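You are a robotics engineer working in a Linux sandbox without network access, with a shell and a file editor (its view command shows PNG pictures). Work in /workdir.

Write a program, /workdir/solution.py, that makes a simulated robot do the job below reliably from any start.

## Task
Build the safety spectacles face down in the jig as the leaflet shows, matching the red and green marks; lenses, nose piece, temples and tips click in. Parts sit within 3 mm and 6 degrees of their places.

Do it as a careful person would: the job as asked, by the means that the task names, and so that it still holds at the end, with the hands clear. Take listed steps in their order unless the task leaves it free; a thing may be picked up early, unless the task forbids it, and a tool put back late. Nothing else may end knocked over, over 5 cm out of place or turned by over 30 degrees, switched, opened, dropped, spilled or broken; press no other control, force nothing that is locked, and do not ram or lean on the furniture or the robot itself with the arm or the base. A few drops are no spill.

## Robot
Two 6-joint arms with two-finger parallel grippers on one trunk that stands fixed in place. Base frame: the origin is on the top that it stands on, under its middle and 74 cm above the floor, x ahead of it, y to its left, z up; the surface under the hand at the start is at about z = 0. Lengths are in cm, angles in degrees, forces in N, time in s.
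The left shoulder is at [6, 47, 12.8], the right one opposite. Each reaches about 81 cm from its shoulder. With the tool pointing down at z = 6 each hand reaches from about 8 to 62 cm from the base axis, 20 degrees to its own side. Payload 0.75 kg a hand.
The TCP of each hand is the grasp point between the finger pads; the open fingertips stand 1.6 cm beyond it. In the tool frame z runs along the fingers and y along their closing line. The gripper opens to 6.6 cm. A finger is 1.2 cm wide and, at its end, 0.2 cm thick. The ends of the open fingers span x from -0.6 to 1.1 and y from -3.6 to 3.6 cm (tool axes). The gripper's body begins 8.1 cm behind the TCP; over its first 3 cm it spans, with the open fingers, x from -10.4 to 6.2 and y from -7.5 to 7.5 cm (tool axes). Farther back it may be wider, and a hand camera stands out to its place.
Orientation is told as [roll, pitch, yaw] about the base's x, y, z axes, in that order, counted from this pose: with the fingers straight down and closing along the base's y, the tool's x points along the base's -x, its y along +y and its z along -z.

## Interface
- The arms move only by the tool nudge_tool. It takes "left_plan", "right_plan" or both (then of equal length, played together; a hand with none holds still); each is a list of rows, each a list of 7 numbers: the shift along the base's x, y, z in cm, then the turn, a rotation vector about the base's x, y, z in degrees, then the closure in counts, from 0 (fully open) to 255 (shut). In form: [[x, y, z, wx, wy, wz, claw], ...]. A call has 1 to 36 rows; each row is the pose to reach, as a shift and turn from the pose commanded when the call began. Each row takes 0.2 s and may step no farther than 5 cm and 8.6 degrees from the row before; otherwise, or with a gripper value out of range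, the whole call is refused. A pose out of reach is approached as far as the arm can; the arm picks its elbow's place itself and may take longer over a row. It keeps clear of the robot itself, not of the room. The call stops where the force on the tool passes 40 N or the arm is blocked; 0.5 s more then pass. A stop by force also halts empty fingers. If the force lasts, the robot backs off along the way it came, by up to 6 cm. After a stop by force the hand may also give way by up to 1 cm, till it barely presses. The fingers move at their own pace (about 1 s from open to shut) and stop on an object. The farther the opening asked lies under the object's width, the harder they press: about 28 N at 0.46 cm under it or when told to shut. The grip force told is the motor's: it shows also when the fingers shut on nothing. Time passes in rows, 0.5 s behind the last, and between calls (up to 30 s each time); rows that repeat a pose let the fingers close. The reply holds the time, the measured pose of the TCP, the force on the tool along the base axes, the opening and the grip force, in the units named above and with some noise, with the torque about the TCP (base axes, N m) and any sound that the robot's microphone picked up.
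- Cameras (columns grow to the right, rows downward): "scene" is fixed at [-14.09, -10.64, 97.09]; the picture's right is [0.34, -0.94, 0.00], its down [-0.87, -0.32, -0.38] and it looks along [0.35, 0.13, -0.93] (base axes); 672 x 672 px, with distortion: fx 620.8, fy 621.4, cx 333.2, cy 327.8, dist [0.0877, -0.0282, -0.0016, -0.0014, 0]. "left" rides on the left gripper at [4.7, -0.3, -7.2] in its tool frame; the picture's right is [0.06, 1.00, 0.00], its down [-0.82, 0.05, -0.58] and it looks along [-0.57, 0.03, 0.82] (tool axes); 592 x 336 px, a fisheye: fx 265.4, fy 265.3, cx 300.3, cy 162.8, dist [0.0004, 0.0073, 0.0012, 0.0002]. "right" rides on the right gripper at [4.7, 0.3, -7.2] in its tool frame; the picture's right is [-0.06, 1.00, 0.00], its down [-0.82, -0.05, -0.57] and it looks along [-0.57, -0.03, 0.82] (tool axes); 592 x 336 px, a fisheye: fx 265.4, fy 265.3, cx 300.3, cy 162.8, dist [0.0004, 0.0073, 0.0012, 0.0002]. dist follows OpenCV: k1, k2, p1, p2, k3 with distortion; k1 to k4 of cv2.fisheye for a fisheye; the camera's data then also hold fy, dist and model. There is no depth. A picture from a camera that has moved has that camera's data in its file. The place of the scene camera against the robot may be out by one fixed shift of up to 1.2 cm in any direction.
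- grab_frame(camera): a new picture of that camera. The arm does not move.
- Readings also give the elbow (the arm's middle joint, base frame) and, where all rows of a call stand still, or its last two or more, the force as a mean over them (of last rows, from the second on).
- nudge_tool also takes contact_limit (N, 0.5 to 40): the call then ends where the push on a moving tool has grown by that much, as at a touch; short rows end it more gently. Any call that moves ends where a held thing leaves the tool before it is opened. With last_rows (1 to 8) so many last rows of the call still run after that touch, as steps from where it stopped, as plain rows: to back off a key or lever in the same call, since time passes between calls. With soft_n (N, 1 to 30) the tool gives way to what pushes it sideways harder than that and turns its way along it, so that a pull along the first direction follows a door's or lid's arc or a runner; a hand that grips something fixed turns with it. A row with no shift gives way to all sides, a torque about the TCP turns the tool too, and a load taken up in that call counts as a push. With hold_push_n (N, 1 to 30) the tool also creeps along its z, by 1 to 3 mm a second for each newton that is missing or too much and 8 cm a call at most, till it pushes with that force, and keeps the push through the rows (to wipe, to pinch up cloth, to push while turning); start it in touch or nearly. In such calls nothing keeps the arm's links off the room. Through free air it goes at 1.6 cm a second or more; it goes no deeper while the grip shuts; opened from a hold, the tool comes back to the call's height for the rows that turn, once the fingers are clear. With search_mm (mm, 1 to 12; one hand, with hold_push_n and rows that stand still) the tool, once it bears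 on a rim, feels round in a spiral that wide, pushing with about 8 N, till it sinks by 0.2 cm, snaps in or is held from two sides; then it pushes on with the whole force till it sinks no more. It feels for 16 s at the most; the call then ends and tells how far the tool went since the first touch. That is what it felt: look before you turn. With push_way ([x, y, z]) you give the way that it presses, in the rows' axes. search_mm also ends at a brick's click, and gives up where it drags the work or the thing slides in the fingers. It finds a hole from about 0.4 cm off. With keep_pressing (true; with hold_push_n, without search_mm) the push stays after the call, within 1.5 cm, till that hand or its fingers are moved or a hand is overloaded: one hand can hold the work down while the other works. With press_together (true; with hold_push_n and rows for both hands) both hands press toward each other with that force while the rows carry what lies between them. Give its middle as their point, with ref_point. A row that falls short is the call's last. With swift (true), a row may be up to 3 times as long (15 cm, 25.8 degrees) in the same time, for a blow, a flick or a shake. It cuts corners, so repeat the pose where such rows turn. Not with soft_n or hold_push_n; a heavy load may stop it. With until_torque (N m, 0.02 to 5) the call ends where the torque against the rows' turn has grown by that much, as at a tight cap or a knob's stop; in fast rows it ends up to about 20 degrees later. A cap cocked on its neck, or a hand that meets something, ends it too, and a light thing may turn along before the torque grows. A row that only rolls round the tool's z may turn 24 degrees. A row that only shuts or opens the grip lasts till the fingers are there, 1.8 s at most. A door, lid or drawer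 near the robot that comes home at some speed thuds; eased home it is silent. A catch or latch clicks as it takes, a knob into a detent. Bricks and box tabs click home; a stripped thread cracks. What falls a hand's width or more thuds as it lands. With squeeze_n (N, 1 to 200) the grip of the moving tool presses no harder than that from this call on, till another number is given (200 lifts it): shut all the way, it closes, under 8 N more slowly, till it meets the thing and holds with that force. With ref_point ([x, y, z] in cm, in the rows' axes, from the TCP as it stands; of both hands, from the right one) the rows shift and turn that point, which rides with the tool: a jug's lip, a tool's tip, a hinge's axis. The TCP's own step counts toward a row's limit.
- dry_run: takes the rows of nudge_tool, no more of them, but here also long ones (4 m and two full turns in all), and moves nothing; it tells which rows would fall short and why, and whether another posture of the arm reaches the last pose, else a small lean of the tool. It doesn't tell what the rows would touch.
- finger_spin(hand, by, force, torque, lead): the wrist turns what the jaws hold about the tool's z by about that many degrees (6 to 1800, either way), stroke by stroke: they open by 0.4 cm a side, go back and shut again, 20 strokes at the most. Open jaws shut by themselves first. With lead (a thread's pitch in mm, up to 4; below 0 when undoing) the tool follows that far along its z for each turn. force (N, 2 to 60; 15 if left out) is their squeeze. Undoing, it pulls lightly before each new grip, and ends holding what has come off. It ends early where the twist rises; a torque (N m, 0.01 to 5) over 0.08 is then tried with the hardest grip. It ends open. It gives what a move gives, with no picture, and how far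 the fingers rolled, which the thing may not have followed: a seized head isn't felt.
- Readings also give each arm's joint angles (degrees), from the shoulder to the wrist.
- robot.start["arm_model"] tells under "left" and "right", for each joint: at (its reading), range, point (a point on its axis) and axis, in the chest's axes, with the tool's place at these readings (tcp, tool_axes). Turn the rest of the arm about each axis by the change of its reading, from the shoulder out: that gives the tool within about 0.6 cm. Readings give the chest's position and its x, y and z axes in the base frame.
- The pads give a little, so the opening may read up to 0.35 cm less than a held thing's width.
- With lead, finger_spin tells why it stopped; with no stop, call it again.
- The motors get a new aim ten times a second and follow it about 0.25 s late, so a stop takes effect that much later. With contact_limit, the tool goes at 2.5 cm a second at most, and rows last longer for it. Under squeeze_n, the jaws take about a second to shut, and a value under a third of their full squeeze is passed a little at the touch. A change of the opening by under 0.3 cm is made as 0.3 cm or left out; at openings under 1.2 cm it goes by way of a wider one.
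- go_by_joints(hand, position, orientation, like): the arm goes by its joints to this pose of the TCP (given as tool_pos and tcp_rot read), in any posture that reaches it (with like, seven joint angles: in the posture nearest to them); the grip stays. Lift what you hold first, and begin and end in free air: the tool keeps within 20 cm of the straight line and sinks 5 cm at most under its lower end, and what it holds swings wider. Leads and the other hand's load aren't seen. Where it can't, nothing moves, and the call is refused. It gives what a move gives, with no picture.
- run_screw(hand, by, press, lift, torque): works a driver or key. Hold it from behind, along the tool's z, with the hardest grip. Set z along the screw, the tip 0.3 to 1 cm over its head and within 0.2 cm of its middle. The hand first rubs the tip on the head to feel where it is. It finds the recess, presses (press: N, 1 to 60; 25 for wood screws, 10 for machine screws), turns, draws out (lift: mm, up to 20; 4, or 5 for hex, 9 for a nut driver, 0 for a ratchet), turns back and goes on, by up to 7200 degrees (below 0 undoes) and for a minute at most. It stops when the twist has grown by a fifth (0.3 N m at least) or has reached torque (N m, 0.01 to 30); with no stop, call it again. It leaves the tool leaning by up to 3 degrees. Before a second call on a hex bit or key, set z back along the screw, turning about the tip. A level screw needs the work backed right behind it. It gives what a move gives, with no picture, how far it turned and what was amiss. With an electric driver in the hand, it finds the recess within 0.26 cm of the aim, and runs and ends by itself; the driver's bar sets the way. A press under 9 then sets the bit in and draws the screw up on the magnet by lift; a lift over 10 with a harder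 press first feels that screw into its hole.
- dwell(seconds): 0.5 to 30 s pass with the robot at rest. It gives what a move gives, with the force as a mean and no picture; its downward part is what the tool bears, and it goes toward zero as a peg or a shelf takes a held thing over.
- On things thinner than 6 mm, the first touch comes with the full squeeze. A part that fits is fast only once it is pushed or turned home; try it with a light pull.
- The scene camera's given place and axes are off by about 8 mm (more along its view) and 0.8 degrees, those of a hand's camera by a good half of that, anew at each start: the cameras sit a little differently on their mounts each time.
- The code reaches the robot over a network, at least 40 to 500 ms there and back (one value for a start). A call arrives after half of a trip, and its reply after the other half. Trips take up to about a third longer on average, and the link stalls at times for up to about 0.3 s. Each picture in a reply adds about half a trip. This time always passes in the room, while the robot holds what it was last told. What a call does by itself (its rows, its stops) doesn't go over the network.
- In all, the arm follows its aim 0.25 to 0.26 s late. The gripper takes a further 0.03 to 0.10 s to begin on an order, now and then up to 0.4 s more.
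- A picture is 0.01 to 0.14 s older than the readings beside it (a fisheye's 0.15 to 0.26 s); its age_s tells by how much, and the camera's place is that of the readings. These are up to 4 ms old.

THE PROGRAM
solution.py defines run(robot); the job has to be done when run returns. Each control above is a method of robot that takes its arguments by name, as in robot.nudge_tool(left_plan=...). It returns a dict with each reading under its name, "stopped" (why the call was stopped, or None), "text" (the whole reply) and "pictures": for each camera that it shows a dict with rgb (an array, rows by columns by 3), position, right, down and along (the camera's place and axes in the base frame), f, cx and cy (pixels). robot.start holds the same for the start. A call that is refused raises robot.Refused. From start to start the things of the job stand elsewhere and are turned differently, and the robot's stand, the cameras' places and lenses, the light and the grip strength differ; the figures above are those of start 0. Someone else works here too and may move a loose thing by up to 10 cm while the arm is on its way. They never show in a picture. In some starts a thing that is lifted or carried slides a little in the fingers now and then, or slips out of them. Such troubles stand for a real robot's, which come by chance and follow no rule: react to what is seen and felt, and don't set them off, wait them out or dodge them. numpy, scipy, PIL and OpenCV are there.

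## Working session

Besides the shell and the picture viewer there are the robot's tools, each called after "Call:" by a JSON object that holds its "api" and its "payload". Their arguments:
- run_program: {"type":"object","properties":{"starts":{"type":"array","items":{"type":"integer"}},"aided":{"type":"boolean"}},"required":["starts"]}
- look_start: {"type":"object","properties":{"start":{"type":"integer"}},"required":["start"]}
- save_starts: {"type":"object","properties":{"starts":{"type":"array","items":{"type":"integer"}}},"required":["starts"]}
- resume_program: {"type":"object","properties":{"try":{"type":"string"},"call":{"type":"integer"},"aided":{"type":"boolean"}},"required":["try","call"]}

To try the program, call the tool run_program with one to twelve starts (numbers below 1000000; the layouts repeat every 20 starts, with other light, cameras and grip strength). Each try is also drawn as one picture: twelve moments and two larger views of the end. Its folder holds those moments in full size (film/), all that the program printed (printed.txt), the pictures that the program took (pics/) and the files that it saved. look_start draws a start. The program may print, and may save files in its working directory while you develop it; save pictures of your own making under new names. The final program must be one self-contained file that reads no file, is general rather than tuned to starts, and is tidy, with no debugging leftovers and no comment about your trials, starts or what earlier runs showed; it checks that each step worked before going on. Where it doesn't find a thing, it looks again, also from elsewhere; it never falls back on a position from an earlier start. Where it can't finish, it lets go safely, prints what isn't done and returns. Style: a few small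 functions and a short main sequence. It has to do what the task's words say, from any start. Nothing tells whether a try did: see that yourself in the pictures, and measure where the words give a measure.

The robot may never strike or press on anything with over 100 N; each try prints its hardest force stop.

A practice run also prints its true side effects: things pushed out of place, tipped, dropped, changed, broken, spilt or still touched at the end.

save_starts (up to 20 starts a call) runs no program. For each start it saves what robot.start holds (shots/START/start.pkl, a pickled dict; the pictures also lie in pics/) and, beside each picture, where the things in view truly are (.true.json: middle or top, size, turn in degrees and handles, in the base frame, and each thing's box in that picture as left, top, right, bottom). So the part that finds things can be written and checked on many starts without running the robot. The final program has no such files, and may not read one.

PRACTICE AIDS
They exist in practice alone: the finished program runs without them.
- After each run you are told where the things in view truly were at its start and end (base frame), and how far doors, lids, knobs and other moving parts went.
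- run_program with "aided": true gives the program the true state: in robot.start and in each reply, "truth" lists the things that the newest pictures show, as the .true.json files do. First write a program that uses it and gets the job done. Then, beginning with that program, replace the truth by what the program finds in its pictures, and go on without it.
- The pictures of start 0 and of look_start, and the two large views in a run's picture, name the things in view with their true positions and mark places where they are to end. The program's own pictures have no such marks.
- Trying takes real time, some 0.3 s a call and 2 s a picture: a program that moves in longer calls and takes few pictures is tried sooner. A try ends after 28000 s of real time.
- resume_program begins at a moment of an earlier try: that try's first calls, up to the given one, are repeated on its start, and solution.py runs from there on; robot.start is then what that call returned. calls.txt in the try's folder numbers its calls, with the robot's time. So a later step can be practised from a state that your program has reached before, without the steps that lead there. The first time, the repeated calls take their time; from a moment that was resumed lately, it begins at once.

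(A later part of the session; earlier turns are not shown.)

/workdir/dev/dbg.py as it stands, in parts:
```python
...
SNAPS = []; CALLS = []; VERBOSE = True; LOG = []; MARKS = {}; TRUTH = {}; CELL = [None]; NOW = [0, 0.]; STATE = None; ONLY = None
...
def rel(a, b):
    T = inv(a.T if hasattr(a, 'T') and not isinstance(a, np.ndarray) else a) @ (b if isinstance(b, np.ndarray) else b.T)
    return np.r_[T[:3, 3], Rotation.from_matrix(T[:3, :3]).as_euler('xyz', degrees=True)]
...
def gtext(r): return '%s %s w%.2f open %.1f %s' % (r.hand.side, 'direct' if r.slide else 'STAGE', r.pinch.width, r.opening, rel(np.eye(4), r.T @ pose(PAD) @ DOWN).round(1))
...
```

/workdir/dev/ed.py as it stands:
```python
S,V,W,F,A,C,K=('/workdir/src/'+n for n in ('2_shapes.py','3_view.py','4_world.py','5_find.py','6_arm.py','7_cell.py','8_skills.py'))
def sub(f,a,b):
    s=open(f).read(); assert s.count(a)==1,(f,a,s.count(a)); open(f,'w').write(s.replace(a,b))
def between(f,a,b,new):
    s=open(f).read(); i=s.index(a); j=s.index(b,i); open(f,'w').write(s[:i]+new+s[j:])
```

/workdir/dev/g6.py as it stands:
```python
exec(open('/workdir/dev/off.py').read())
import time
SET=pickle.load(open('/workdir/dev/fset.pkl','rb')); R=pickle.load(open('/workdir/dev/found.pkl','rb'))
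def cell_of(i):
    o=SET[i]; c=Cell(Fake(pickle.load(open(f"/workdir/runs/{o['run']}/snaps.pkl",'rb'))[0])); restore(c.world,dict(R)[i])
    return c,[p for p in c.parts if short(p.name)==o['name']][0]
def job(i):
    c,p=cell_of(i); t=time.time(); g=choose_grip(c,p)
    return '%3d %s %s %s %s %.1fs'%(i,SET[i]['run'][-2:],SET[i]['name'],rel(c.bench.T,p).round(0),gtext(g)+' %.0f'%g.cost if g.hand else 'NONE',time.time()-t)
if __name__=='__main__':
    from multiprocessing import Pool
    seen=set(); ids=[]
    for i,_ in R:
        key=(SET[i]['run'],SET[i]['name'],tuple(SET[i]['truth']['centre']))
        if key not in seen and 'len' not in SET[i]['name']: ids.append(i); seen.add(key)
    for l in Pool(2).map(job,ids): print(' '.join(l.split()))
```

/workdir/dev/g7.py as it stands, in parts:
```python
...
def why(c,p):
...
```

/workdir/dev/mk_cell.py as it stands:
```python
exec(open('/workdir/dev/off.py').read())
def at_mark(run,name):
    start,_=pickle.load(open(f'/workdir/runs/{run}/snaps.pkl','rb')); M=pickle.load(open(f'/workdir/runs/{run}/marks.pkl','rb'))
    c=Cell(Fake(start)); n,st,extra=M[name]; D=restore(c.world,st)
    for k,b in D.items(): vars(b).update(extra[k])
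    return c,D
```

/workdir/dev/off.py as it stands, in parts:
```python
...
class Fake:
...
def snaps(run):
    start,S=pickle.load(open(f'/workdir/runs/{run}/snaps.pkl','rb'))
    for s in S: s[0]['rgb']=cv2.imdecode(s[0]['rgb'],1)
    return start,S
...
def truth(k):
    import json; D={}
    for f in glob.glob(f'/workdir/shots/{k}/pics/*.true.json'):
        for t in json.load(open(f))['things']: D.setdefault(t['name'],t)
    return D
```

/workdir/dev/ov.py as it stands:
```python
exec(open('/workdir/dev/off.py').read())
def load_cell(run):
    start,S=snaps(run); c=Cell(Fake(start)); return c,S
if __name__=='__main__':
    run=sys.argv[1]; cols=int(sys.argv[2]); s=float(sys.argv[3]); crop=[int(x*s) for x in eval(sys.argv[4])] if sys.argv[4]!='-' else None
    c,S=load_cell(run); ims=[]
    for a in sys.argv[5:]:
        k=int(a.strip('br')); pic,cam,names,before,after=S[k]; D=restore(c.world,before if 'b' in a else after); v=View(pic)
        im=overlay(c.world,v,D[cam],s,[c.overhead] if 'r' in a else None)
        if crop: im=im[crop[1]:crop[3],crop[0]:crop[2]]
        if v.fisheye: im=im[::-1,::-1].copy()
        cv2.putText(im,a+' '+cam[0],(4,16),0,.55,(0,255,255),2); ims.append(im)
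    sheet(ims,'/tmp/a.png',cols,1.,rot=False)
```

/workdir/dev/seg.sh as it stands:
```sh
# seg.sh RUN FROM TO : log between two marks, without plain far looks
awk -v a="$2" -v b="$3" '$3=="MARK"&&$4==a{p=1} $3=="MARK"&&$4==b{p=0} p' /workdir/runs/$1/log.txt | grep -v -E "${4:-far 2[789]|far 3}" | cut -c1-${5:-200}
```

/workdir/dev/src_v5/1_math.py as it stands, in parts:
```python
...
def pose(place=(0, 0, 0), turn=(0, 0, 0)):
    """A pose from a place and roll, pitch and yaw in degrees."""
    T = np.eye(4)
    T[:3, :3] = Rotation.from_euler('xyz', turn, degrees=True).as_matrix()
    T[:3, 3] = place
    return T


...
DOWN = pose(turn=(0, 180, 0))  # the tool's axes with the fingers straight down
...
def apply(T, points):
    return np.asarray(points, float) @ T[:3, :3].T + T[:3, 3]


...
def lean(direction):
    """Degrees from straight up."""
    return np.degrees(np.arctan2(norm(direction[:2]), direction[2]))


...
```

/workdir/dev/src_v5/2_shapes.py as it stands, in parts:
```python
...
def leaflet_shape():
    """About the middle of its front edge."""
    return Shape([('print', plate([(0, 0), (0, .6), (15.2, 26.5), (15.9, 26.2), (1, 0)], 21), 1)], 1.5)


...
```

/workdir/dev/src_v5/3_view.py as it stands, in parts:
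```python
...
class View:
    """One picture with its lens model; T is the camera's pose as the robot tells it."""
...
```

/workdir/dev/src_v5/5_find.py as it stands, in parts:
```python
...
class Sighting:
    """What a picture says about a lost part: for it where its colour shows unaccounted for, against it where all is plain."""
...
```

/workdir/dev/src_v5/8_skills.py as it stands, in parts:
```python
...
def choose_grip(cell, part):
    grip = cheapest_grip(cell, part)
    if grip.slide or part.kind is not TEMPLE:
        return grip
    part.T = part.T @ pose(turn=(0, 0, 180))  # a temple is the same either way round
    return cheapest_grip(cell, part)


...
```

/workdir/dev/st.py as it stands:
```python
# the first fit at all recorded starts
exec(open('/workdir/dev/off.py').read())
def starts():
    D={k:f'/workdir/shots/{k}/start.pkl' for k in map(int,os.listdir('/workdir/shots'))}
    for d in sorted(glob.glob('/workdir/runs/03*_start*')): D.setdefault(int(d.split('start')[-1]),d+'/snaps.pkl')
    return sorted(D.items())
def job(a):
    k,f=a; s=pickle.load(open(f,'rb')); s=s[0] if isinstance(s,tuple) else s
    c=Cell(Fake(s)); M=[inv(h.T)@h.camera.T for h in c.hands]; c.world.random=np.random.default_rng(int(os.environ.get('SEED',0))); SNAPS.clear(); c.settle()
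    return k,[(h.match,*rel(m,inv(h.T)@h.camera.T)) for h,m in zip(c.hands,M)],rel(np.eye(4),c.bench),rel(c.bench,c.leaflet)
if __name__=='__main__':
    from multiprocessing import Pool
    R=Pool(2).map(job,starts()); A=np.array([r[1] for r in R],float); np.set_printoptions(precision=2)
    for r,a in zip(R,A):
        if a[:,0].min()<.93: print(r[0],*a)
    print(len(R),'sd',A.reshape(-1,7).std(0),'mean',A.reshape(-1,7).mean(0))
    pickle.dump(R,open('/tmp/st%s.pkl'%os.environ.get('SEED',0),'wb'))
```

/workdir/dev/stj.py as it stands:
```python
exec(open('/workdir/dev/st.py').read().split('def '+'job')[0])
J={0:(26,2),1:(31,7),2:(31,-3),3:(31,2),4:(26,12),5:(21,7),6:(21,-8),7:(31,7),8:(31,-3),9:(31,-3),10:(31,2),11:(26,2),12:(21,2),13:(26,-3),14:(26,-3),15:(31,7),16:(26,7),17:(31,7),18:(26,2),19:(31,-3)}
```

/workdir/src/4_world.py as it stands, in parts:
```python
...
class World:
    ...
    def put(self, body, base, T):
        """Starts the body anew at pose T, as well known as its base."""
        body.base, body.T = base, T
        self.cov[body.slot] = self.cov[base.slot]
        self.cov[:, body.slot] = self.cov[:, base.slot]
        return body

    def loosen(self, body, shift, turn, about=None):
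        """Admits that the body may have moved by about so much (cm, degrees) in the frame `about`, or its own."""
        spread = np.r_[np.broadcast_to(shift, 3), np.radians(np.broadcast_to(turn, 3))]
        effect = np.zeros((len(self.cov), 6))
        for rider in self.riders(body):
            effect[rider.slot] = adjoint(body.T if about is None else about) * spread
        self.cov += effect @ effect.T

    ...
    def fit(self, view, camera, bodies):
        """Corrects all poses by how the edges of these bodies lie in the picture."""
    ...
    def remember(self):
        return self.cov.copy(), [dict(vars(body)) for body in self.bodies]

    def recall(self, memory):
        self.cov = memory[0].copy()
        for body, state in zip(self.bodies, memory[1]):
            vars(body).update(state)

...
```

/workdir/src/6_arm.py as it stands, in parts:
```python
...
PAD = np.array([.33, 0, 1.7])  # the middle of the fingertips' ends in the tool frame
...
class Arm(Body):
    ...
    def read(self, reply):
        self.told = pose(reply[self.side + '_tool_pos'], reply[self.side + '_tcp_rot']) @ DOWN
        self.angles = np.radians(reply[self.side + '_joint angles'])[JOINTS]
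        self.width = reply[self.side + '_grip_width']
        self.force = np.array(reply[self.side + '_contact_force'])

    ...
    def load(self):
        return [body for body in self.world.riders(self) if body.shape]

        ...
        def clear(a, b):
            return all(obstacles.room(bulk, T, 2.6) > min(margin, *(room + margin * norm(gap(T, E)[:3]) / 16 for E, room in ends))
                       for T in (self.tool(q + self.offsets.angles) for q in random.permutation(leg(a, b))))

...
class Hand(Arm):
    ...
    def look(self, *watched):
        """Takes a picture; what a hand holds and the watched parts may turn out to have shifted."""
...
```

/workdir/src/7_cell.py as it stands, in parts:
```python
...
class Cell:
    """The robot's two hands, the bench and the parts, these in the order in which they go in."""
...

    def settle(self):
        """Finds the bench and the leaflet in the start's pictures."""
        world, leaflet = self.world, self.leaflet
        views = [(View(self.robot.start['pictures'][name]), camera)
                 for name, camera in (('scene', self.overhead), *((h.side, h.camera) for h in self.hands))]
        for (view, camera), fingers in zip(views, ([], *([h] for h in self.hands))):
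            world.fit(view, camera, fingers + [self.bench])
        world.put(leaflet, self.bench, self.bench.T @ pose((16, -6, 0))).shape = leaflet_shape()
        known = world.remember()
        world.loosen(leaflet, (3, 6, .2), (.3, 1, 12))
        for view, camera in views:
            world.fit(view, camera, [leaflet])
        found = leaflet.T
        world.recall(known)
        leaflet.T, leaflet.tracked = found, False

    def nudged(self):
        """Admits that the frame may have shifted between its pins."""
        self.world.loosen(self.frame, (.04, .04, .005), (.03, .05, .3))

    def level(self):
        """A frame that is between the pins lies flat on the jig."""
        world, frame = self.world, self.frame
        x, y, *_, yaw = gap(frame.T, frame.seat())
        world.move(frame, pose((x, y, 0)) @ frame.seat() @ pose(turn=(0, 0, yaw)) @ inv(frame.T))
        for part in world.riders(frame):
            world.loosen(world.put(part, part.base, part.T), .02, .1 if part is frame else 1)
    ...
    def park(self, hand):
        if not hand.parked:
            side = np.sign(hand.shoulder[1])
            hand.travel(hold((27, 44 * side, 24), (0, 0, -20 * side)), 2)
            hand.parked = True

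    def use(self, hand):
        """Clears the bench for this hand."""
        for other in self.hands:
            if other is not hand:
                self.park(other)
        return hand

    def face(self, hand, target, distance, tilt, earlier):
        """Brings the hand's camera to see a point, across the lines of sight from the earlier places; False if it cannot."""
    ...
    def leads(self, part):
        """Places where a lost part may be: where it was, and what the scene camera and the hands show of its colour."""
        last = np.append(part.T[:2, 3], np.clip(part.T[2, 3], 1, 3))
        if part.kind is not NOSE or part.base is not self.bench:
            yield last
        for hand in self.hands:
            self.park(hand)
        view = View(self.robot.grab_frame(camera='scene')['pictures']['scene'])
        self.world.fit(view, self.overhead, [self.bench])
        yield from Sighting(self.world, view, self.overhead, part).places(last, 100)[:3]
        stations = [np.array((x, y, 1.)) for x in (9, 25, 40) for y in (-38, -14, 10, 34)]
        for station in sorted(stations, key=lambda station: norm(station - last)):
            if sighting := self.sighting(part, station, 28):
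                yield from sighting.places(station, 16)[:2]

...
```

```bash
cd /workdir; export OMP_NUM_THREADS=1 OPENBLAS_NUM_THREADS=1; cat > /tmp/e.py <<'E'
exec(open('/workdir/dev/ed.py').read())
between(C,"    def settle(self):","    def nudged(self):",'''    def settle(self):
        """Finds the bench and the leaflet from above, then lets each hand find itself against the bench."""
        world, leaflet, pictures = self.world, self.leaflet, self.robot.start['pictures']
        world.fit(View(pictures['scene']), self.overhead, [self.bench])
        for hand in self.hands:
            world.fit(View(pictures[hand.side]), hand.camera, [hand])
        world.put(leaflet, self.bench, self.bench.T @ pose((16, -6, 0))).shape = leaflet_shape()
        view, known = self.survey(), world.remember()
        world.loosen(leaflet, (3, 6, .2), (.3, 1, 12))
        world.fit(view, self.overhead, [leaflet])
        found = leaflet.T
        world.recall(known)
        leaflet.T, leaflet.tracked = found, False
        for hand in reversed(self.hands):
            self.face(self.use(hand), apply(self.bench.T, (0, hand.shoulder[1] / 3, 2)), 26, 0, [])
            hand.look()

    def survey(self):
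        """A picture from the scene camera with the hands out of the way."""
        for hand in self.hands:
            self.park(hand)
        view = View(self.robot.grab_frame(camera='scene')['pictures']['scene'])
        self.world.fit(view, self.overhead, [self.bench])
        return view

''')
sub(C,'''        for hand in self.hands:
            self.park(hand)
        view = View(self.robot.grab_frame(camera='scene')['pictures']['scene'])
        self.world.fit(view, self.overhead, [self.bench])
        yield from Sighting(self.world, view, self.overhead, part)''','''        yield from Sighting(self.world, self.survey(), self.overhead, part)''')
E
python /tmp/e.py; cat > dev/st4.py <<'E'
# leaflet from the parked scene picture
exec(open('/workdir/dev/stj.py').read())
LT={k:truth(k).get('leaflet') for k in range(20)}
def job(d):
    k=int(d.split('start')[-1]); s,S=pickle.load(open(d+'/snaps.pkl','rb')); out=[]; t=LT[k%20]; yaw=t['yaw']+90
    sc=[x for x in S if x[1]=='scene camera' and x[2]==['bench']][1:]
    if not sc: return k,None
    pic=sc[0][0]; pic['rgb']=cv2.imdecode(pic['rgb'],1); view=View(pic)
    want=np.r_[np.array(t['centre'][:2])-J[k%20]-9.9*np.array([np.cos(np.radians(yaw)),np.sin(np.radians(yaw))]),yaw]
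    c=Cell(Fake(s)); c.park=lambda h:None; c.face=lambda *a:None; c.survey=lambda:(c.world.fit(view,c.overhead,[c.bench]),view)[1]
    for h in c.hands: h.look=lambda:None
    mem=c.world.remember()
    for seed in range(4):
        c.world.recall(mem); c.world.random=np.random.default_rng(seed); SNAPS.clear(); LOG.clear(); c.settle()
        out.append((*(c.bench.T[:2,3]-J[k%20]),*(rel(c.bench,c.leaflet)[[0,1,5]]-want),SNAPS[-1][4]['bodies']['leaflet'][4] or 0,min(h.match for h in c.hands)))
    return k,np.array(out)
if __name__=='__main__':
    from multiprocessing import Pool
    R=[r for r in Pool(2).map(job,sorted(glob.glob('/workdir/runs/03*_start*'))) if r[1] is not None]; A=np.array([r[1] for r in R]); print(len(R),'sd',A.reshape(-1,7).std(0),'mean',A.reshape(-1,7).mean(0))
    for k,a in R: print(k,a[abs(a[:,3]).argmax()])
E
time python dev/st4.py; ls runs | tr '\n' ' '
```

```text
35 sd [0.86 0.83 0.42 0.29 0.52 0.17 0.04] mean [-0.61 -0.06  0.1  -0.1   0.14  0.58  0.97]
0 [ 0.01 -1.38  0.11 -0.06  0.01  0.66  0.98]
1 [-1.51 -0.01 -0.95  0.2   0.22  0.49  1.  ]
10 [-1.09  0.72  0.23 -0.16  0.71  0.79  0.97]
12 [ 0.37 -0.75  0.42 -0.12 -0.24  1.    0.97]
13 [-1.37  0.15  0.36 -1.01  1.57  0.48  0.97]
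15 [-1.64  0.53  0.21  0.11 -0.39  0.73  0.97]
19 [-0.93  0.05  0.22  0.17 -0.53  0.69  0.96]
3 [ 0.66 -0.17 -0.38 -0.4   1.35  0.14  0.97]
4 [-0.24 -0.33 -0.76  0.18  0.36  0.55  0.96]
7 [-0.72 -1.56  0.34  0.14 -0.2   0.73  0.97]
9 [-0.17  1.08  0.25  0.17  0.2   0.5   0.97]
21 [-1.88  0.69 -0.3   0.17  0.76  0.36  0.97]
22 [-1.63  0.8   0.96 -0.7   0.3   0.46  0.99]
23 [-0.04 -0.75  0.03  0.09  0.05  0.52  1.  ]
24 [ 0.53 -2.53 -0.52  0.09  0.51  0.57  0.99]
25 [-0.45  0.82  0.28 -0.1   0.43  0.93  0.91]
26 [-0.64  0.56  0.52 -0.52  0.52  0.68  0.96]
27 [-0.39  1.3   0.48 -0.6  -0.63  0.47  0.97]
28 [-0.01 -0.4  -0.09 -0.7  -0.76  0.23  0.97]
32 [-1.51  0.27 -0.03 -0.04  0.42  0.49  1.  ]
35 [-0.71 -0.91  0.26  0.08 -0.39  0.57  0.9 ]
39 [ 0.    0.56  0.36  0.06 -0.46  0.54  1.  ]
40 [-0.24 -0.39  0.05 -0.2   0.36  0.69  0.96]
41 [-2.2  -0.88 -0.63 -1.3  -0.17  0.31  0.96]
43 [ 0.27 -0.55 -0.23 -0.1   0.7   0.51  0.98]
45 [-0.52  0.06  0.2  -0.23  0.53  0.71  0.95]
46 [ 0.99  0.92  0.14 -0.2   0.7   0.61  0.9 ]
47 [-1.09  0.92  1.07 -0.09 -1.27  0.2   0.99]
48 [ 0.29 -0.95 -0.57  0.15  0.15  0.52  0.82]
51 [-0.09  0.29  0.22 -0.02  0.5   0.72  0.97]
52 [-0.76  0.28 -0.08  0.19 -0.52  0.43  0.97]
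54 [-0.9   0.33  0.22 -0.11  0.31  0.67  0.99]
56 [-1.43 -0.56  0.28 -0.14  0.31  0.61  0.98]
57 [-2.74 -0.43  0.13  0.14 -0.5   0.66  0.99]
58 [ 0.34  0.36  0.23  0.07 -0.21  0.54  0.97]
002_start0 003_start0 004_start0 005_start0 005_start20 006_start0 007_start0 007_start20 008_start0 008_start20 009_start0 010_start0 011_start0 012_start0 013_start0 014_start0 015_start0 016_start0 017_start0 018_start0 019_start0 020_start0 021_start1 021_start12 021_start13 021_start15 021_start2 021_start3 021_start5 021_start6 021_start7 022_start0 022_start2 022_start5 023_start0 023_start11 023_start2 023_start5 024_start0 024_start5 025_start0 026_start0 026_start2 027_start0 027_start2 028_start0 028_start2 029_start0 029_start11 029_start2 030_start0 030_start1 030_start10 030_start12 030_start13 030_start15 030_start19 030_start3 030_start4 030_start6 030_start7 030_start9 031_start21 031_start22 031_start23 031_start24 031_start25 031_start26 031_start27 031_start28 031_start32 031_start35 031_start39 031_start40 032_start41 032_start43 032_start45 032_start46 032_start47 032_start48 032_start51 032_start52 032_start54 032_start56 032_start57 032_start58 
real	1m16.477s
user	2m13.508s
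sys	0m4.178s
```

```bash
cd /workdir; sh dev/seg.sh 032_start47 nospie0 nospie2 | head -60; sh dev/seg.sh 032_start46 nospie0 nospie2 | head -60
```

```text
 266   510 MARK nospie0
 270   522    look 98 s 0.1s ben:0.98 
 273   538   face l True far 16 az 121 el 66
 274   538    look 99 l 0.4s ben:0.94 fra:0.95 
 276   548   face l True far 16 az 18 el 68
 277   548    look 100 l 0.5s ben:0.90 fra:0.91 greshi:0.51 
 279   560   face l True far 20 az 100 el 40
 280   560    look 101 l 0.5s ben:0.98 fra:0.96 
 280   560   recognise (array([ 36.55,   0.79,   0.25, -33.99,   6.28, -83.15]), '0.82') nospie [ -4.   -30.07  -2.21  -0.03  -0.15  -0.09] (err [ -9.66 -24.97   0.84] tilt 38 yaw -170.0 z 1.0)
 280   560    look 102 l 0.1s nospie:0.77 
 280   560    look 103 l 0.1s nospie:0.92 
 280   560    look 104 l 0.1s nospie:0.90 
 280   560    look 105 l 0.1s nospie:0.51 
 280   560    look 106 l 0.1s nospie:0.82 
 280   560    look 107 l 0.1s nospie:0.34 
 280   560    look 108 l 0.1s nospie:0.43 
 280   560    look 109 l 0.1s nospie:0.19 
 280   560    look 110 l 0.1s nospie:0.34 
 280   560    look 111 l 0.1s nospie:0.29 
 280   560    look 112 l 0.1s nospie:0.16 
 280   560    look 113 l 0.1s nospie:0.47 
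 280   560    look 114 l 0.1s nospie:0.31 
 280   560    look 115 l 0.1s nospie:0.20 
 280   560    look 116 l 0.1s nospie:0.24 
 280   560   examine True nospie [  4.63  -6.09  -3.02 -37.55   6.27 -86.05] (err [ 0.06 -0.09  0.02] tilt 38 yaw -170.0 z 1.0) [37.51  1.83  0.43]
 287   590    look 117 r 0.6s ben:0.99 fra:0.85 nospie:0.87  |nospie moved [-0.2  -0.03  0.15 -0.49  0.16  0.16]
 292   596    look 118 r 0.4s ben:0.95 fra:0.82 nospie:0.84  |nospie moved [ 0.01 -0.04  0.05 -0.38 -0.09  0.13]
 300   606    go True 8 [-0.02  0.03 -0.04  0.   -0.06 -0.01] [5. 6. 0.]
 305   615   take TROUBLE the fingers missed it
 305   615 TROUBLE nose piece the fingers missed it
 305   615 END nospie False [  4.58  -6.08  -2.94 -38.23   6.29 -85.77] (err [ 0.01 -0.17  0.1 ] tilt 38 yaw -170.0 z 1.0) frame [0.02 0.05 0.05 0.02 0.15 0.14] (err [-0.02  0.03 -0.06] tilt 0 yaw -90
 305   615   recover nospie [  4.58  -6.08  -2.94 -38.23   6.29 -85.77] (err [ 0.01 -0.17  0.1 ] tilt 38 yaw -170.0 z 1.0)
 305   615 MARK nospie1
 308   619    look 119 r 0.6s ben:0.98 fra:0.91 nospie:0.86  |nospie moved [-0.13 -0.06 -0.01 -0.32  0.48 -0.43]
 312   623    look 120 r 0.4s ben:0.93 fra:0.80 nospie:0.89  |nospie moved [-0.02  0.02  0.03 -0.   -0.45  0.2 ]
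 313   625    go True 1 [ 0.03 -0.05 -0.    0.38  0.29  0.18] [1. 0. 2.]
 318   633   take TROUBLE the fingers missed it
 318   633 TROUBLE nose piece the fingers missed it
 318   633 END nospie False [  4.54  -5.93  -2.88 -38.56   6.17 -86.  ] (err [-0.22 -0.12  0.16] tilt 38 yaw -165.0 z 1.0) frame [0.02 0.05 0.05 0.02 0.15 0.15] (err [-0.01  0.03 -0.06] tilt 0 yaw -90
 318   633   recover nospie [  4.54  -5.93  -2.88 -38.56   6.17 -86.  ] (err [-0.22 -0.12  0.16] tilt 38 yaw -165.0 z 1.0)
 310   663 MARK nospie0
 315   679    look 166 s 0.1s ben:0.99 
 316   685   face r True far 17 az -149 el 82
 317   685    look 167 r 0.4s ben:0.04 redtip:0.00 gretip:0.00 
 320   700   face r True far 16 az -17 el 38
 321   700    look 168 r 0.8s ben:0.26 fra:0.06 grelen:0.15 gretem:0.02 greshi:0.16 redshi:0.21 gretip:0.08 
 322   707   face r True far 16 az 28 el 66
 323   707    look 169 r 0.2s ben:0.04 greshi:0.00 redshi:0.00 
 323   707   recognise (array([ 11.78, -34.67,   6.68,  27.59, -35.9 , -26.03]), '0.60') nospie [ -3.76 -30.04  -2.16  -0.07  -0.01   0.27] (err [  3.   -18.12   0.75] tilt 90 yaw 115.0 z 1.1)
 323   707    look 170 r 0.2s nospie:0.18 
 323   707    look 171 r 0.2s nospie:0.20 
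 323   707    look 172 r 0.2s nospie:0.00 
 323   707    look 173 r 0.2s nospie:0.19 
 323   707    look 174 r 0.2s nospie:0.17 
 323   707    look 175 r 0.2s nospie:0.00 
 323   707    look 176 r 0.2s nospie:0.21 
 323   707    look 177 r 0.2s nospie:0.32 
 323   707    look 178 r 0.2s nospie:0.01 
 323   707    look 179 r 0.2s nospie:0.15 
 323   707    look 180 r 0.1s nospie:0.23 
 323   707    look 181 r 0.2s nospie:0.00 
 323   707    look 182 r 0.2s nospie:0.18 
 323   707    look 183 r 0.3s nospie:0.15 
 323   707    look 184 r 0.2s nospie:0.00 
 326   728   face r True far 17 az -138 el 83
 327   728    look 185 r 0.5s ben:0.08 gretem:0.00 redtem:0.00 greshi:0.21 redtip:0.00 gretip:0.00 
 327   728   recognise (array([ 10.37, -32.04,   3.63,   2.51, -30.55,  -7.71]), '0.29') nospie [ -3.76 -30.04  -2.16  -0.07  -0.01   0.27] (err [  3.   -18.12   0.75] tilt 90 yaw 115.0 z 1.1)
 327   728    look 186 r 0.2s nospie:0.11 
 327   728    look 187 r 0.2s nospie:0.26 
 327   728    look 188 r 0.2s nospie:0.00 
 327   728    look 189 r 0.2s nospie:0.00 
 327   728    look 190 r 0.2s nospie:0.10 
 327   728    look 191 r 0.3s nospie:0.26 
 327   728    look 192 r 0.2s nospie:0.00 
 327   728    look 193 r 0.2s nospie:0.00 
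 327   728    look 194 r 0.2s nospie:0.10 
 327   728    look 195 r 0.2s nospie:0.28 
 327   728    look 196 r 0.1s nospie:0.00 
 327   728    look 197 r 0.2s nospie:0.06 
 327   728   examine False nospie [ -3.76 -30.04  -2.16  -0.07  -0.01   0.27] (err [  3.   -18.12   0.75] tilt 90 yaw 115.0 z 1.1) [ 17.81 -44.22   0.59]
 329   741   face r True far 16 az -162 el 82
 330   741    look 198 r 0.2s ben:0.15 greshi:0.09 
 333   755   face r True far 16 az -77 el 37
 334   755    look 199 r 0.9s ben:0.20 fra:0.02 grelen:0.00 gretem:0.00 redtem:0.00 greshi:0.00 redshi:0.00 redtip:0.00 gretip:0.00 
 335   762   face r True far 20 az -54 el 67
 336   762    look 200 r 0.5s ben:0.13 greshi:0.11 redshi:0.23 
 336   762   recognise nospie [ -3.76 -30.04  -2.16  -0.07  -0.01   0.27] (err [  3.   -18.12   0.75] tilt 90 yaw 115.0 z 1.1)
 341   789   face r True far 16 az 24 el 39
 342   789    look 201 r 0.3s ben:0.12 greshi:0.23 redtip:0.11 
 342   789   recognise nospie [ -3.76 -30.04  -2.16  -0.07  -0.01   0.27] (err [  2.93 -18.11   0.75] tilt 90 yaw 115.0 z 1.1)
 342   789   examine False nospie [ -3.76 -30.04  -2.16  -0.07  -0.01   0.27] (err [  2.93 -18.11   0.75] tilt 90 yaw 115.0 z 1.1) [ 17.93 -50.73   0.57]
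 345   797    look 202 r 0.4s ben:0.04 fra:0.04 grelen:0.00 gretem:0.00 redtem:0.01 greshi:0.00 redshi:0.00 redtip:0.05 gretip:0.00 
 347   805   face r True far 16 az 45 el 70
 348   805    look 203 r 0.1s ben:0.00 
 348   805   examine False nospie [ -3.76 -30.04  -2.16  -0.07  -0.01   0.27] (err [  2.93 -18.11   0.75] tilt 90 yaw 115.0 z 1.1) [ 17.25 -41.38   2.03]
 351   826   face r True far 16 az 160 el 52
 352   826    look 204 r 0.6s ben:0.23 fra:0.03 redtem:0.05 greshi:0.02 redshi:0.00 gretip:0.00 
 354   834   face r True far 16 az 120 el 53
 355   834    look 205 r 0.4s ben:0.12 fra:0.06 gretem:0.07 redtem:0.00 redshi:0.09 redtip:0.00 gretip:0.00 
 358   845   face r True far 20 az 143 el 84
```

```bash
cd /workdir; export OMP_NUM_THREADS=1 OPENBLAS_NUM_THREADS=1; for r in 030_start7 031_start27 030_start3 031_start23; do echo $r; grep -E "take.*nospie|END nospie" runs/$r/log.txt | cut -c1-260; done; cat dev/zv.py; python dev/zv.py 3 70 3 032_start47:nospie:117,032_start47:nospie:118,032_start47:nospie:120,032_start47:nospie:99,032_start47:nospie:100,032_start47:nospie:101; cat dev/g7.py
```

```text
030_start7
031_start27
 298   595 END nospie False [  5.39  -6.18  -2.49  37.38 -33.68 -85.86] (err [ 0.22 -0.05 -0.1 ] tilt 38 yaw -170.0 z 1.0) frame [-0.08  0.06  0.04  0.01  0.14 -0.08] (err [ 0.03 -0.03 -0.06] tilt 0 yaw -90.0 z 3.6)
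 370   848 END nospie False [   5.4    -6.32   -2.79   65.79  -29.78 -101.39] (err [ 0.35 -0.18 -0.47] tilt 38 yaw -170.0 z 1.0) frame [-0.08  0.06  0.05  0.02  0.15 -0.1 ] (err [ 0.04 -0.04 -0.07] tilt 0 yaw -90.0 z 3.6)
030_start3
 328   516   take nospie [   1.17  -36.51    0.46  -32.45    1.83 -174.87] (err [-0.18  0.04 -0.07] tilt 38 yaw 94.0 z 4.5) inhand [-0.41  0.22 -0.18  7.32  8.4   0.82] grip right direct w1.52 open 2.9 [  0.2   0.    0.3   0.  -10.    0. ]
 328   516 END nospie False [   1.17  -36.51    0.46  -32.45    1.83 -174.87] (err [-0.18  0.04 -0.07] tilt 38 yaw 94.0 z 4.5) frame [0.04 0.03 0.03 0.   0.28 0.01] (err [-0.06 -0.1  -0.07] tilt 0 yaw -90.0 z 3.6)
 329   519 END nospie False [   1.24  -36.55    0.55  -32.52    1.88 -174.8 ] (err [-0.11  0.01 -0.08] tilt 38 yaw 95.0 z 4.6) frame [0.04 0.03 0.03 0.   0.28 0.01] (err [-0.06 -0.1  -0.07] tilt 0 yaw -90.0 z 3.6)
 330   520 END nospie False [   1.28  -36.54    0.59  -32.52    1.98 -174.8 ] (err [-0.17  0.01 -0.13] tilt 38 yaw 95.0 z 4.7) frame [0.04 0.03 0.03 0.   0.28 0.01] (err [-0.06 -0.1  -0.07] tilt 0 yaw -90.0 z 3.6)
 331   522 END nospie False [   1.36  -36.55    0.63  -32.5     2.08 -174.8 ] (err [-0.09  0.   -0.09] tilt 38 yaw 95.0 z 4.7) frame [0.04 0.03 0.03 0.   0.28 0.01] (err [-0.06 -0.1  -0.07] tilt 0 yaw -90.0 z 3.6)
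031_start23
 416   675 END nospie False [  1.48 -36.42  -2.78 -54.     5.9  175.25] (err [-0.11 -0.14  0.16] tilt 38 yaw 94.0 z 1.0) frame [-0.05  0.05  0.04 -0.    0.21 -0.28] (err [-0.08 -0.11 -0.08] tilt 0 yaw -90.0 z 3.6)
 443   747 END nospie False [  1.51 -36.5   -2.93 -39.71   6.25 178.95] (err [-0.68 -0.1  -0.01] tilt 90 yaw 178.0 z 1.1) frame [-0.05  0.05  0.04 -0.    0.21 -0.28] (err [-0.09 -0.11 -0.09] tilt 0 yaw -90.0 z 3.6)
 449   762 END nospie False [  1.09 -35.97  -2.65 -36.9    2.51 171.29] (err [-1.12  0.33  0.22] tilt 90 yaw 178.0 z 1.1) frame [-0.05  0.05  0.04 -0.    0.21 -0.28] (err [-0.1  -0.11 -0.09] tilt 0 yaw -90.0 z 3.6)
 487   870   take nospie [  2.23 -36.41   0.82 -89.44  13.48 176.23] (err [-0.08 -0.11  0.03] tilt 90 yaw 175.0 z 4.6) inhand [-0.11 -0.01 -0.   -1.48  3.66 -1.58] grip right STAGE w1.42 open 2.1 [   0.1    0.     0.2  -90.    -0.  -165. ]
 504   904 END nospie False [-21.19 -19.65  -2.35 -31.82  -4.62 143.96] (err [-0.29 -0.51  0.81] tilt 14 yaw 55.0 z 0.8) frame [-0.05  0.05  0.04  0.    0.21 -0.27] (err [-0.13 -0.12 -0.09] tilt 0 yaw -90.0 z 3.6)
 531   959   take nospie [-21.23 -19.22   0.61  -0.17 -13.2  146.21] (err [-0.14 -0.09  0.18] tilt 13 yaw 56.0 z 4.3) inhand [ 0.04 -0.   -0.    0.1   0.36  0.2 ] grip right direct w1.52 open 2.9 [  0.2  -0.    0.3   0.  -10.    0. ]
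 576  1026 END nospie True [ 0.01  0.    0.03 -0.25  0.39 -0.22] (err [-0.06  0.01  0.07] tilt 0 yaw -90.0 z 4.0) frame [-0.06  0.01  0.04  0.04  0.13 -0.03] (err [-0.15 -0.14 -0.09] tilt 0 yaw -90.0 z 3.6)
# zv.py cols half scale RUN:part:k,k[r|b] ... : zoomed crops round a part
exec(open('/workdir/dev/ov.py').read().split("if __name__")[0])
cols=int(sys.argv[1]); half=int(sys.argv[2]); s=float(sys.argv[3]); ims=[]
for a in sys.argv[4:]:
    run,name,ks=a.split(':'); c,S=load_cell(run); p=[p for p in c.parts if short(p.name)==name][0]
    for k in ks.split(','):
        pic,cam,names,before,after=S[int(k.strip('br'))]; D=restore(c.world,before if 'b' in k else after); v=View(pic)
        im=overlay(c.world,v,D[cam],s,[c.overhead] if 'r' in k else None)
        m=np.clip(v.project(apply(inv(D[cam].T)@p.T,np.zeros((1,3))))[0],half,v.size-half)
        x,y=((m-half)*s).astype(int); n=int(2*half*s); im=im[y:y+n,x:x+n]
        im=im[::-1,::-1].copy() if v.fisheye else im.copy()
        cv2.putText(im,run[-2:]+':'+k+' '+cam[0],(4,16),0,.55,(0,255,255),2); ims.append(im)
sheet(ims,'/tmp/a.png',cols,1.,rot=False)
exec(open('/workdir/dev/g6.py').read().split("def job")[0])
def why(c,p):
    others={b.name:Bulk(b.solids()) for b in c.world.bodies if b.solids() and b not in c.world.riders(p) and b not in c.hands}
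    own=Bulk([(p.shape,np.eye(4))]); rows=[]
    for g in grips(c,p):
        if g.slide: continue
        T=p.T@g.T; J=Bulk(g.hand.jaws(g.opening)); 
        a=min((min(o.room(g.hand.housing,X,1)-.8 for X in (T,backed(T))),n) for n,o in others.items())
        b=min((min(o.room(J,X,.5)-.03 for X in (T,backed(T))),n) for n,o in others.items())
        o=min(own.room(Bulk(g.hand.jaws(g.pinch.width+.3)),g.T,.5)-.03,.5)
        rows.append((min(a[0],b[0],o),gtext(g),'slant %.0f housing %.2f %s jaws %.2f %s own %.2f'%(lean(-T[:3,2]),*a,*b,o),g.pinch))
    seen={}
    for r in sorted(rows,key=lambda r:-r[0]):
        k=r[3]; seen[k]=seen.get(k,0)+1
        if seen[k]<3: print('%.2f'%r[0],r[1],r[2])
if __name__=='__main__':
  for i in map(int,sys.argv[1:]):
    c,p=cell_of(i); print(i,p.name,rel(c.bench.T,p), 'leaflet',rel(c.bench.T,c.leaflet)); why(c,p)Traceback (most recent call last):
  File "/workdir/dev/zv.py", line 5, in <module>
    run,name,ks=a.split(':'); c,S=load_cell(run); p=[p for p in c.parts if short(p.name)==name][0]
    ^^^^^^^^^^^
ValueError: too many values to unpack (expected 3)
```

View /tmp/a.png

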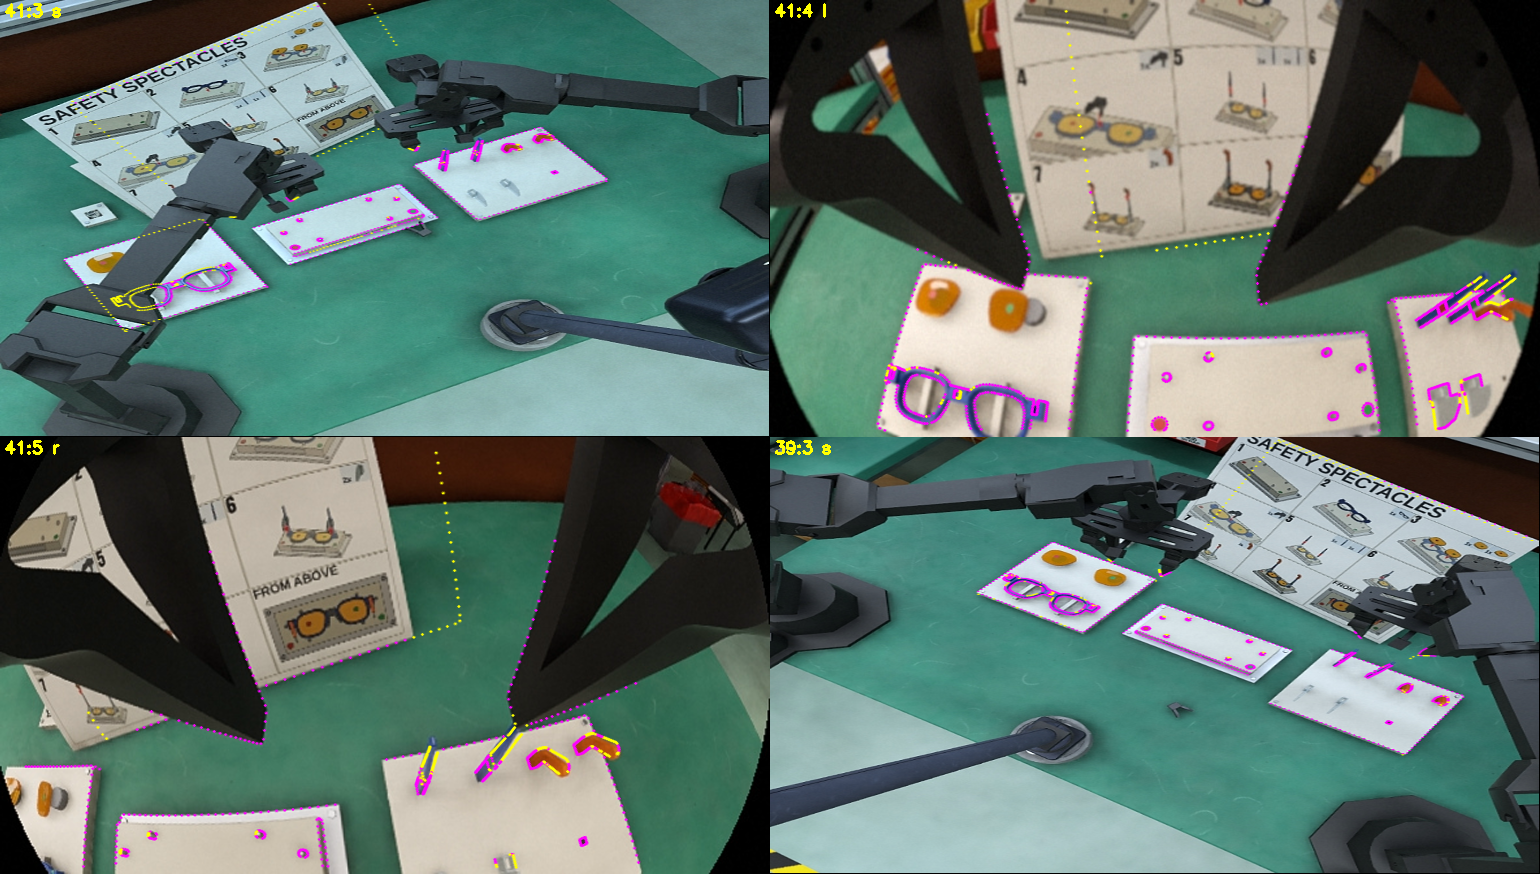

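```bash
cd /workdir; export OMP_NUM_THREADS=1 OPENBLAS_NUM_THREADS=1; python dev/zv.py 3 75 3 032_start47:nospie:99,100,101,117,118,120; python - <<'E'
exec(open('/workdir/dev/mk_cell.py').read())
c,D=at_mark('032_start47','nospie1'); p=D['nose piece']; c.bench.shape
print(rel(c.bench.T,p))
g=choose_grip(c,p); print(gtext(g), g.pinch, lean(-(p.T@g.T)[:3,2]), rel(c.bench.T,p.T@g.T@pose(PAD)@DOWN))
exec(open('/workdir/dev/g7.py').read().split('\n',1)[1].split('if __name')[0]); why(c,p)
E
```

```text
[  5.56  -6.01   0.69 -38.38   6.33 -85.65]
right STAGE w2.97 open 4.4 [ -0.9  -0.6   0.1   0.  -40.   90. ] Pinch(origin=(-0.91, -0.85, 0.4), turn=(0, 0, 90), width=2.97, depth=0.35, cost=6, pitch=None) 6.510154754081412 [ 5.08 -5.2   1.28  6.33 -1.61  4.17]
0.12 right STAGE w2.97 open 3.7 [ -0.9  -0.9   0.5   0.   35.  -90. ] slant 7 housing 0.20 bench jaws 0.29 bench own 0.12
0.12 left STAGE w2.97 open 3.7 [ -0.9  -0.9   0.5   0.   40.  -90. ] slant 7 housing 0.20 bench jaws 0.17 bench own 0.12
0.11 left STAGE w2.97 open 3.7 [ -0.9   0.6   0.5  -0.  -55.   90. ] slant 18 housing 0.20 bench jaws 0.43 bench own 0.11
0.11 right STAGE w2.97 open 3.7 [ -0.9   0.6   0.5  -0.  -55.   90. ] slant 18 housing 0.20 bench jaws 0.43 bench own 0.11
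-0.39 left STAGE w1.72 open 2.4 [  0.2   0.1   0.3 -46.   10.5 169.3] slant 11 housing 0.20 bench jaws -0.39 bench own 0.08
-0.39 left STAGE w1.72 open 2.4 [  0.2   0.1   0.3 -45.4   7.1 172.9] slant 8 housing 0.20 bench jaws -0.39 bench own 0.07
-1.03 right STAGE w1.42 open 2.1 [   0.2   -0.2    0.2  -90.     0.  -160. ] slant 57 housing -1.00 bench jaws -1.03 bench own 0.10
-1.03 right STAGE w1.42 open 2.1 [   0.1   -0.1    0.2  -90.    -0.  -165. ] slant 55 housing -0.87 bench jaws -1.03 bench own 0.11
-2.74 right STAGE w1.52 open 2.2 [  0.3  -0.    0.7   0.  -40.  180. ] slant 58 housing -2.74 leaflet jaws -0.59 leaflet own 0.11
-2.75 right STAGE w1.52 open 2.2 [  0.2  -0.    0.6   0.  -40.  180. ] slant 58 housing -2.75 leaflet jaws -0.59 leaflet own 0.11<string>:10: UserWarning: Gimbal lock detected. Setting third angle to zero since it is not possible to uniquely determine all angles.
```

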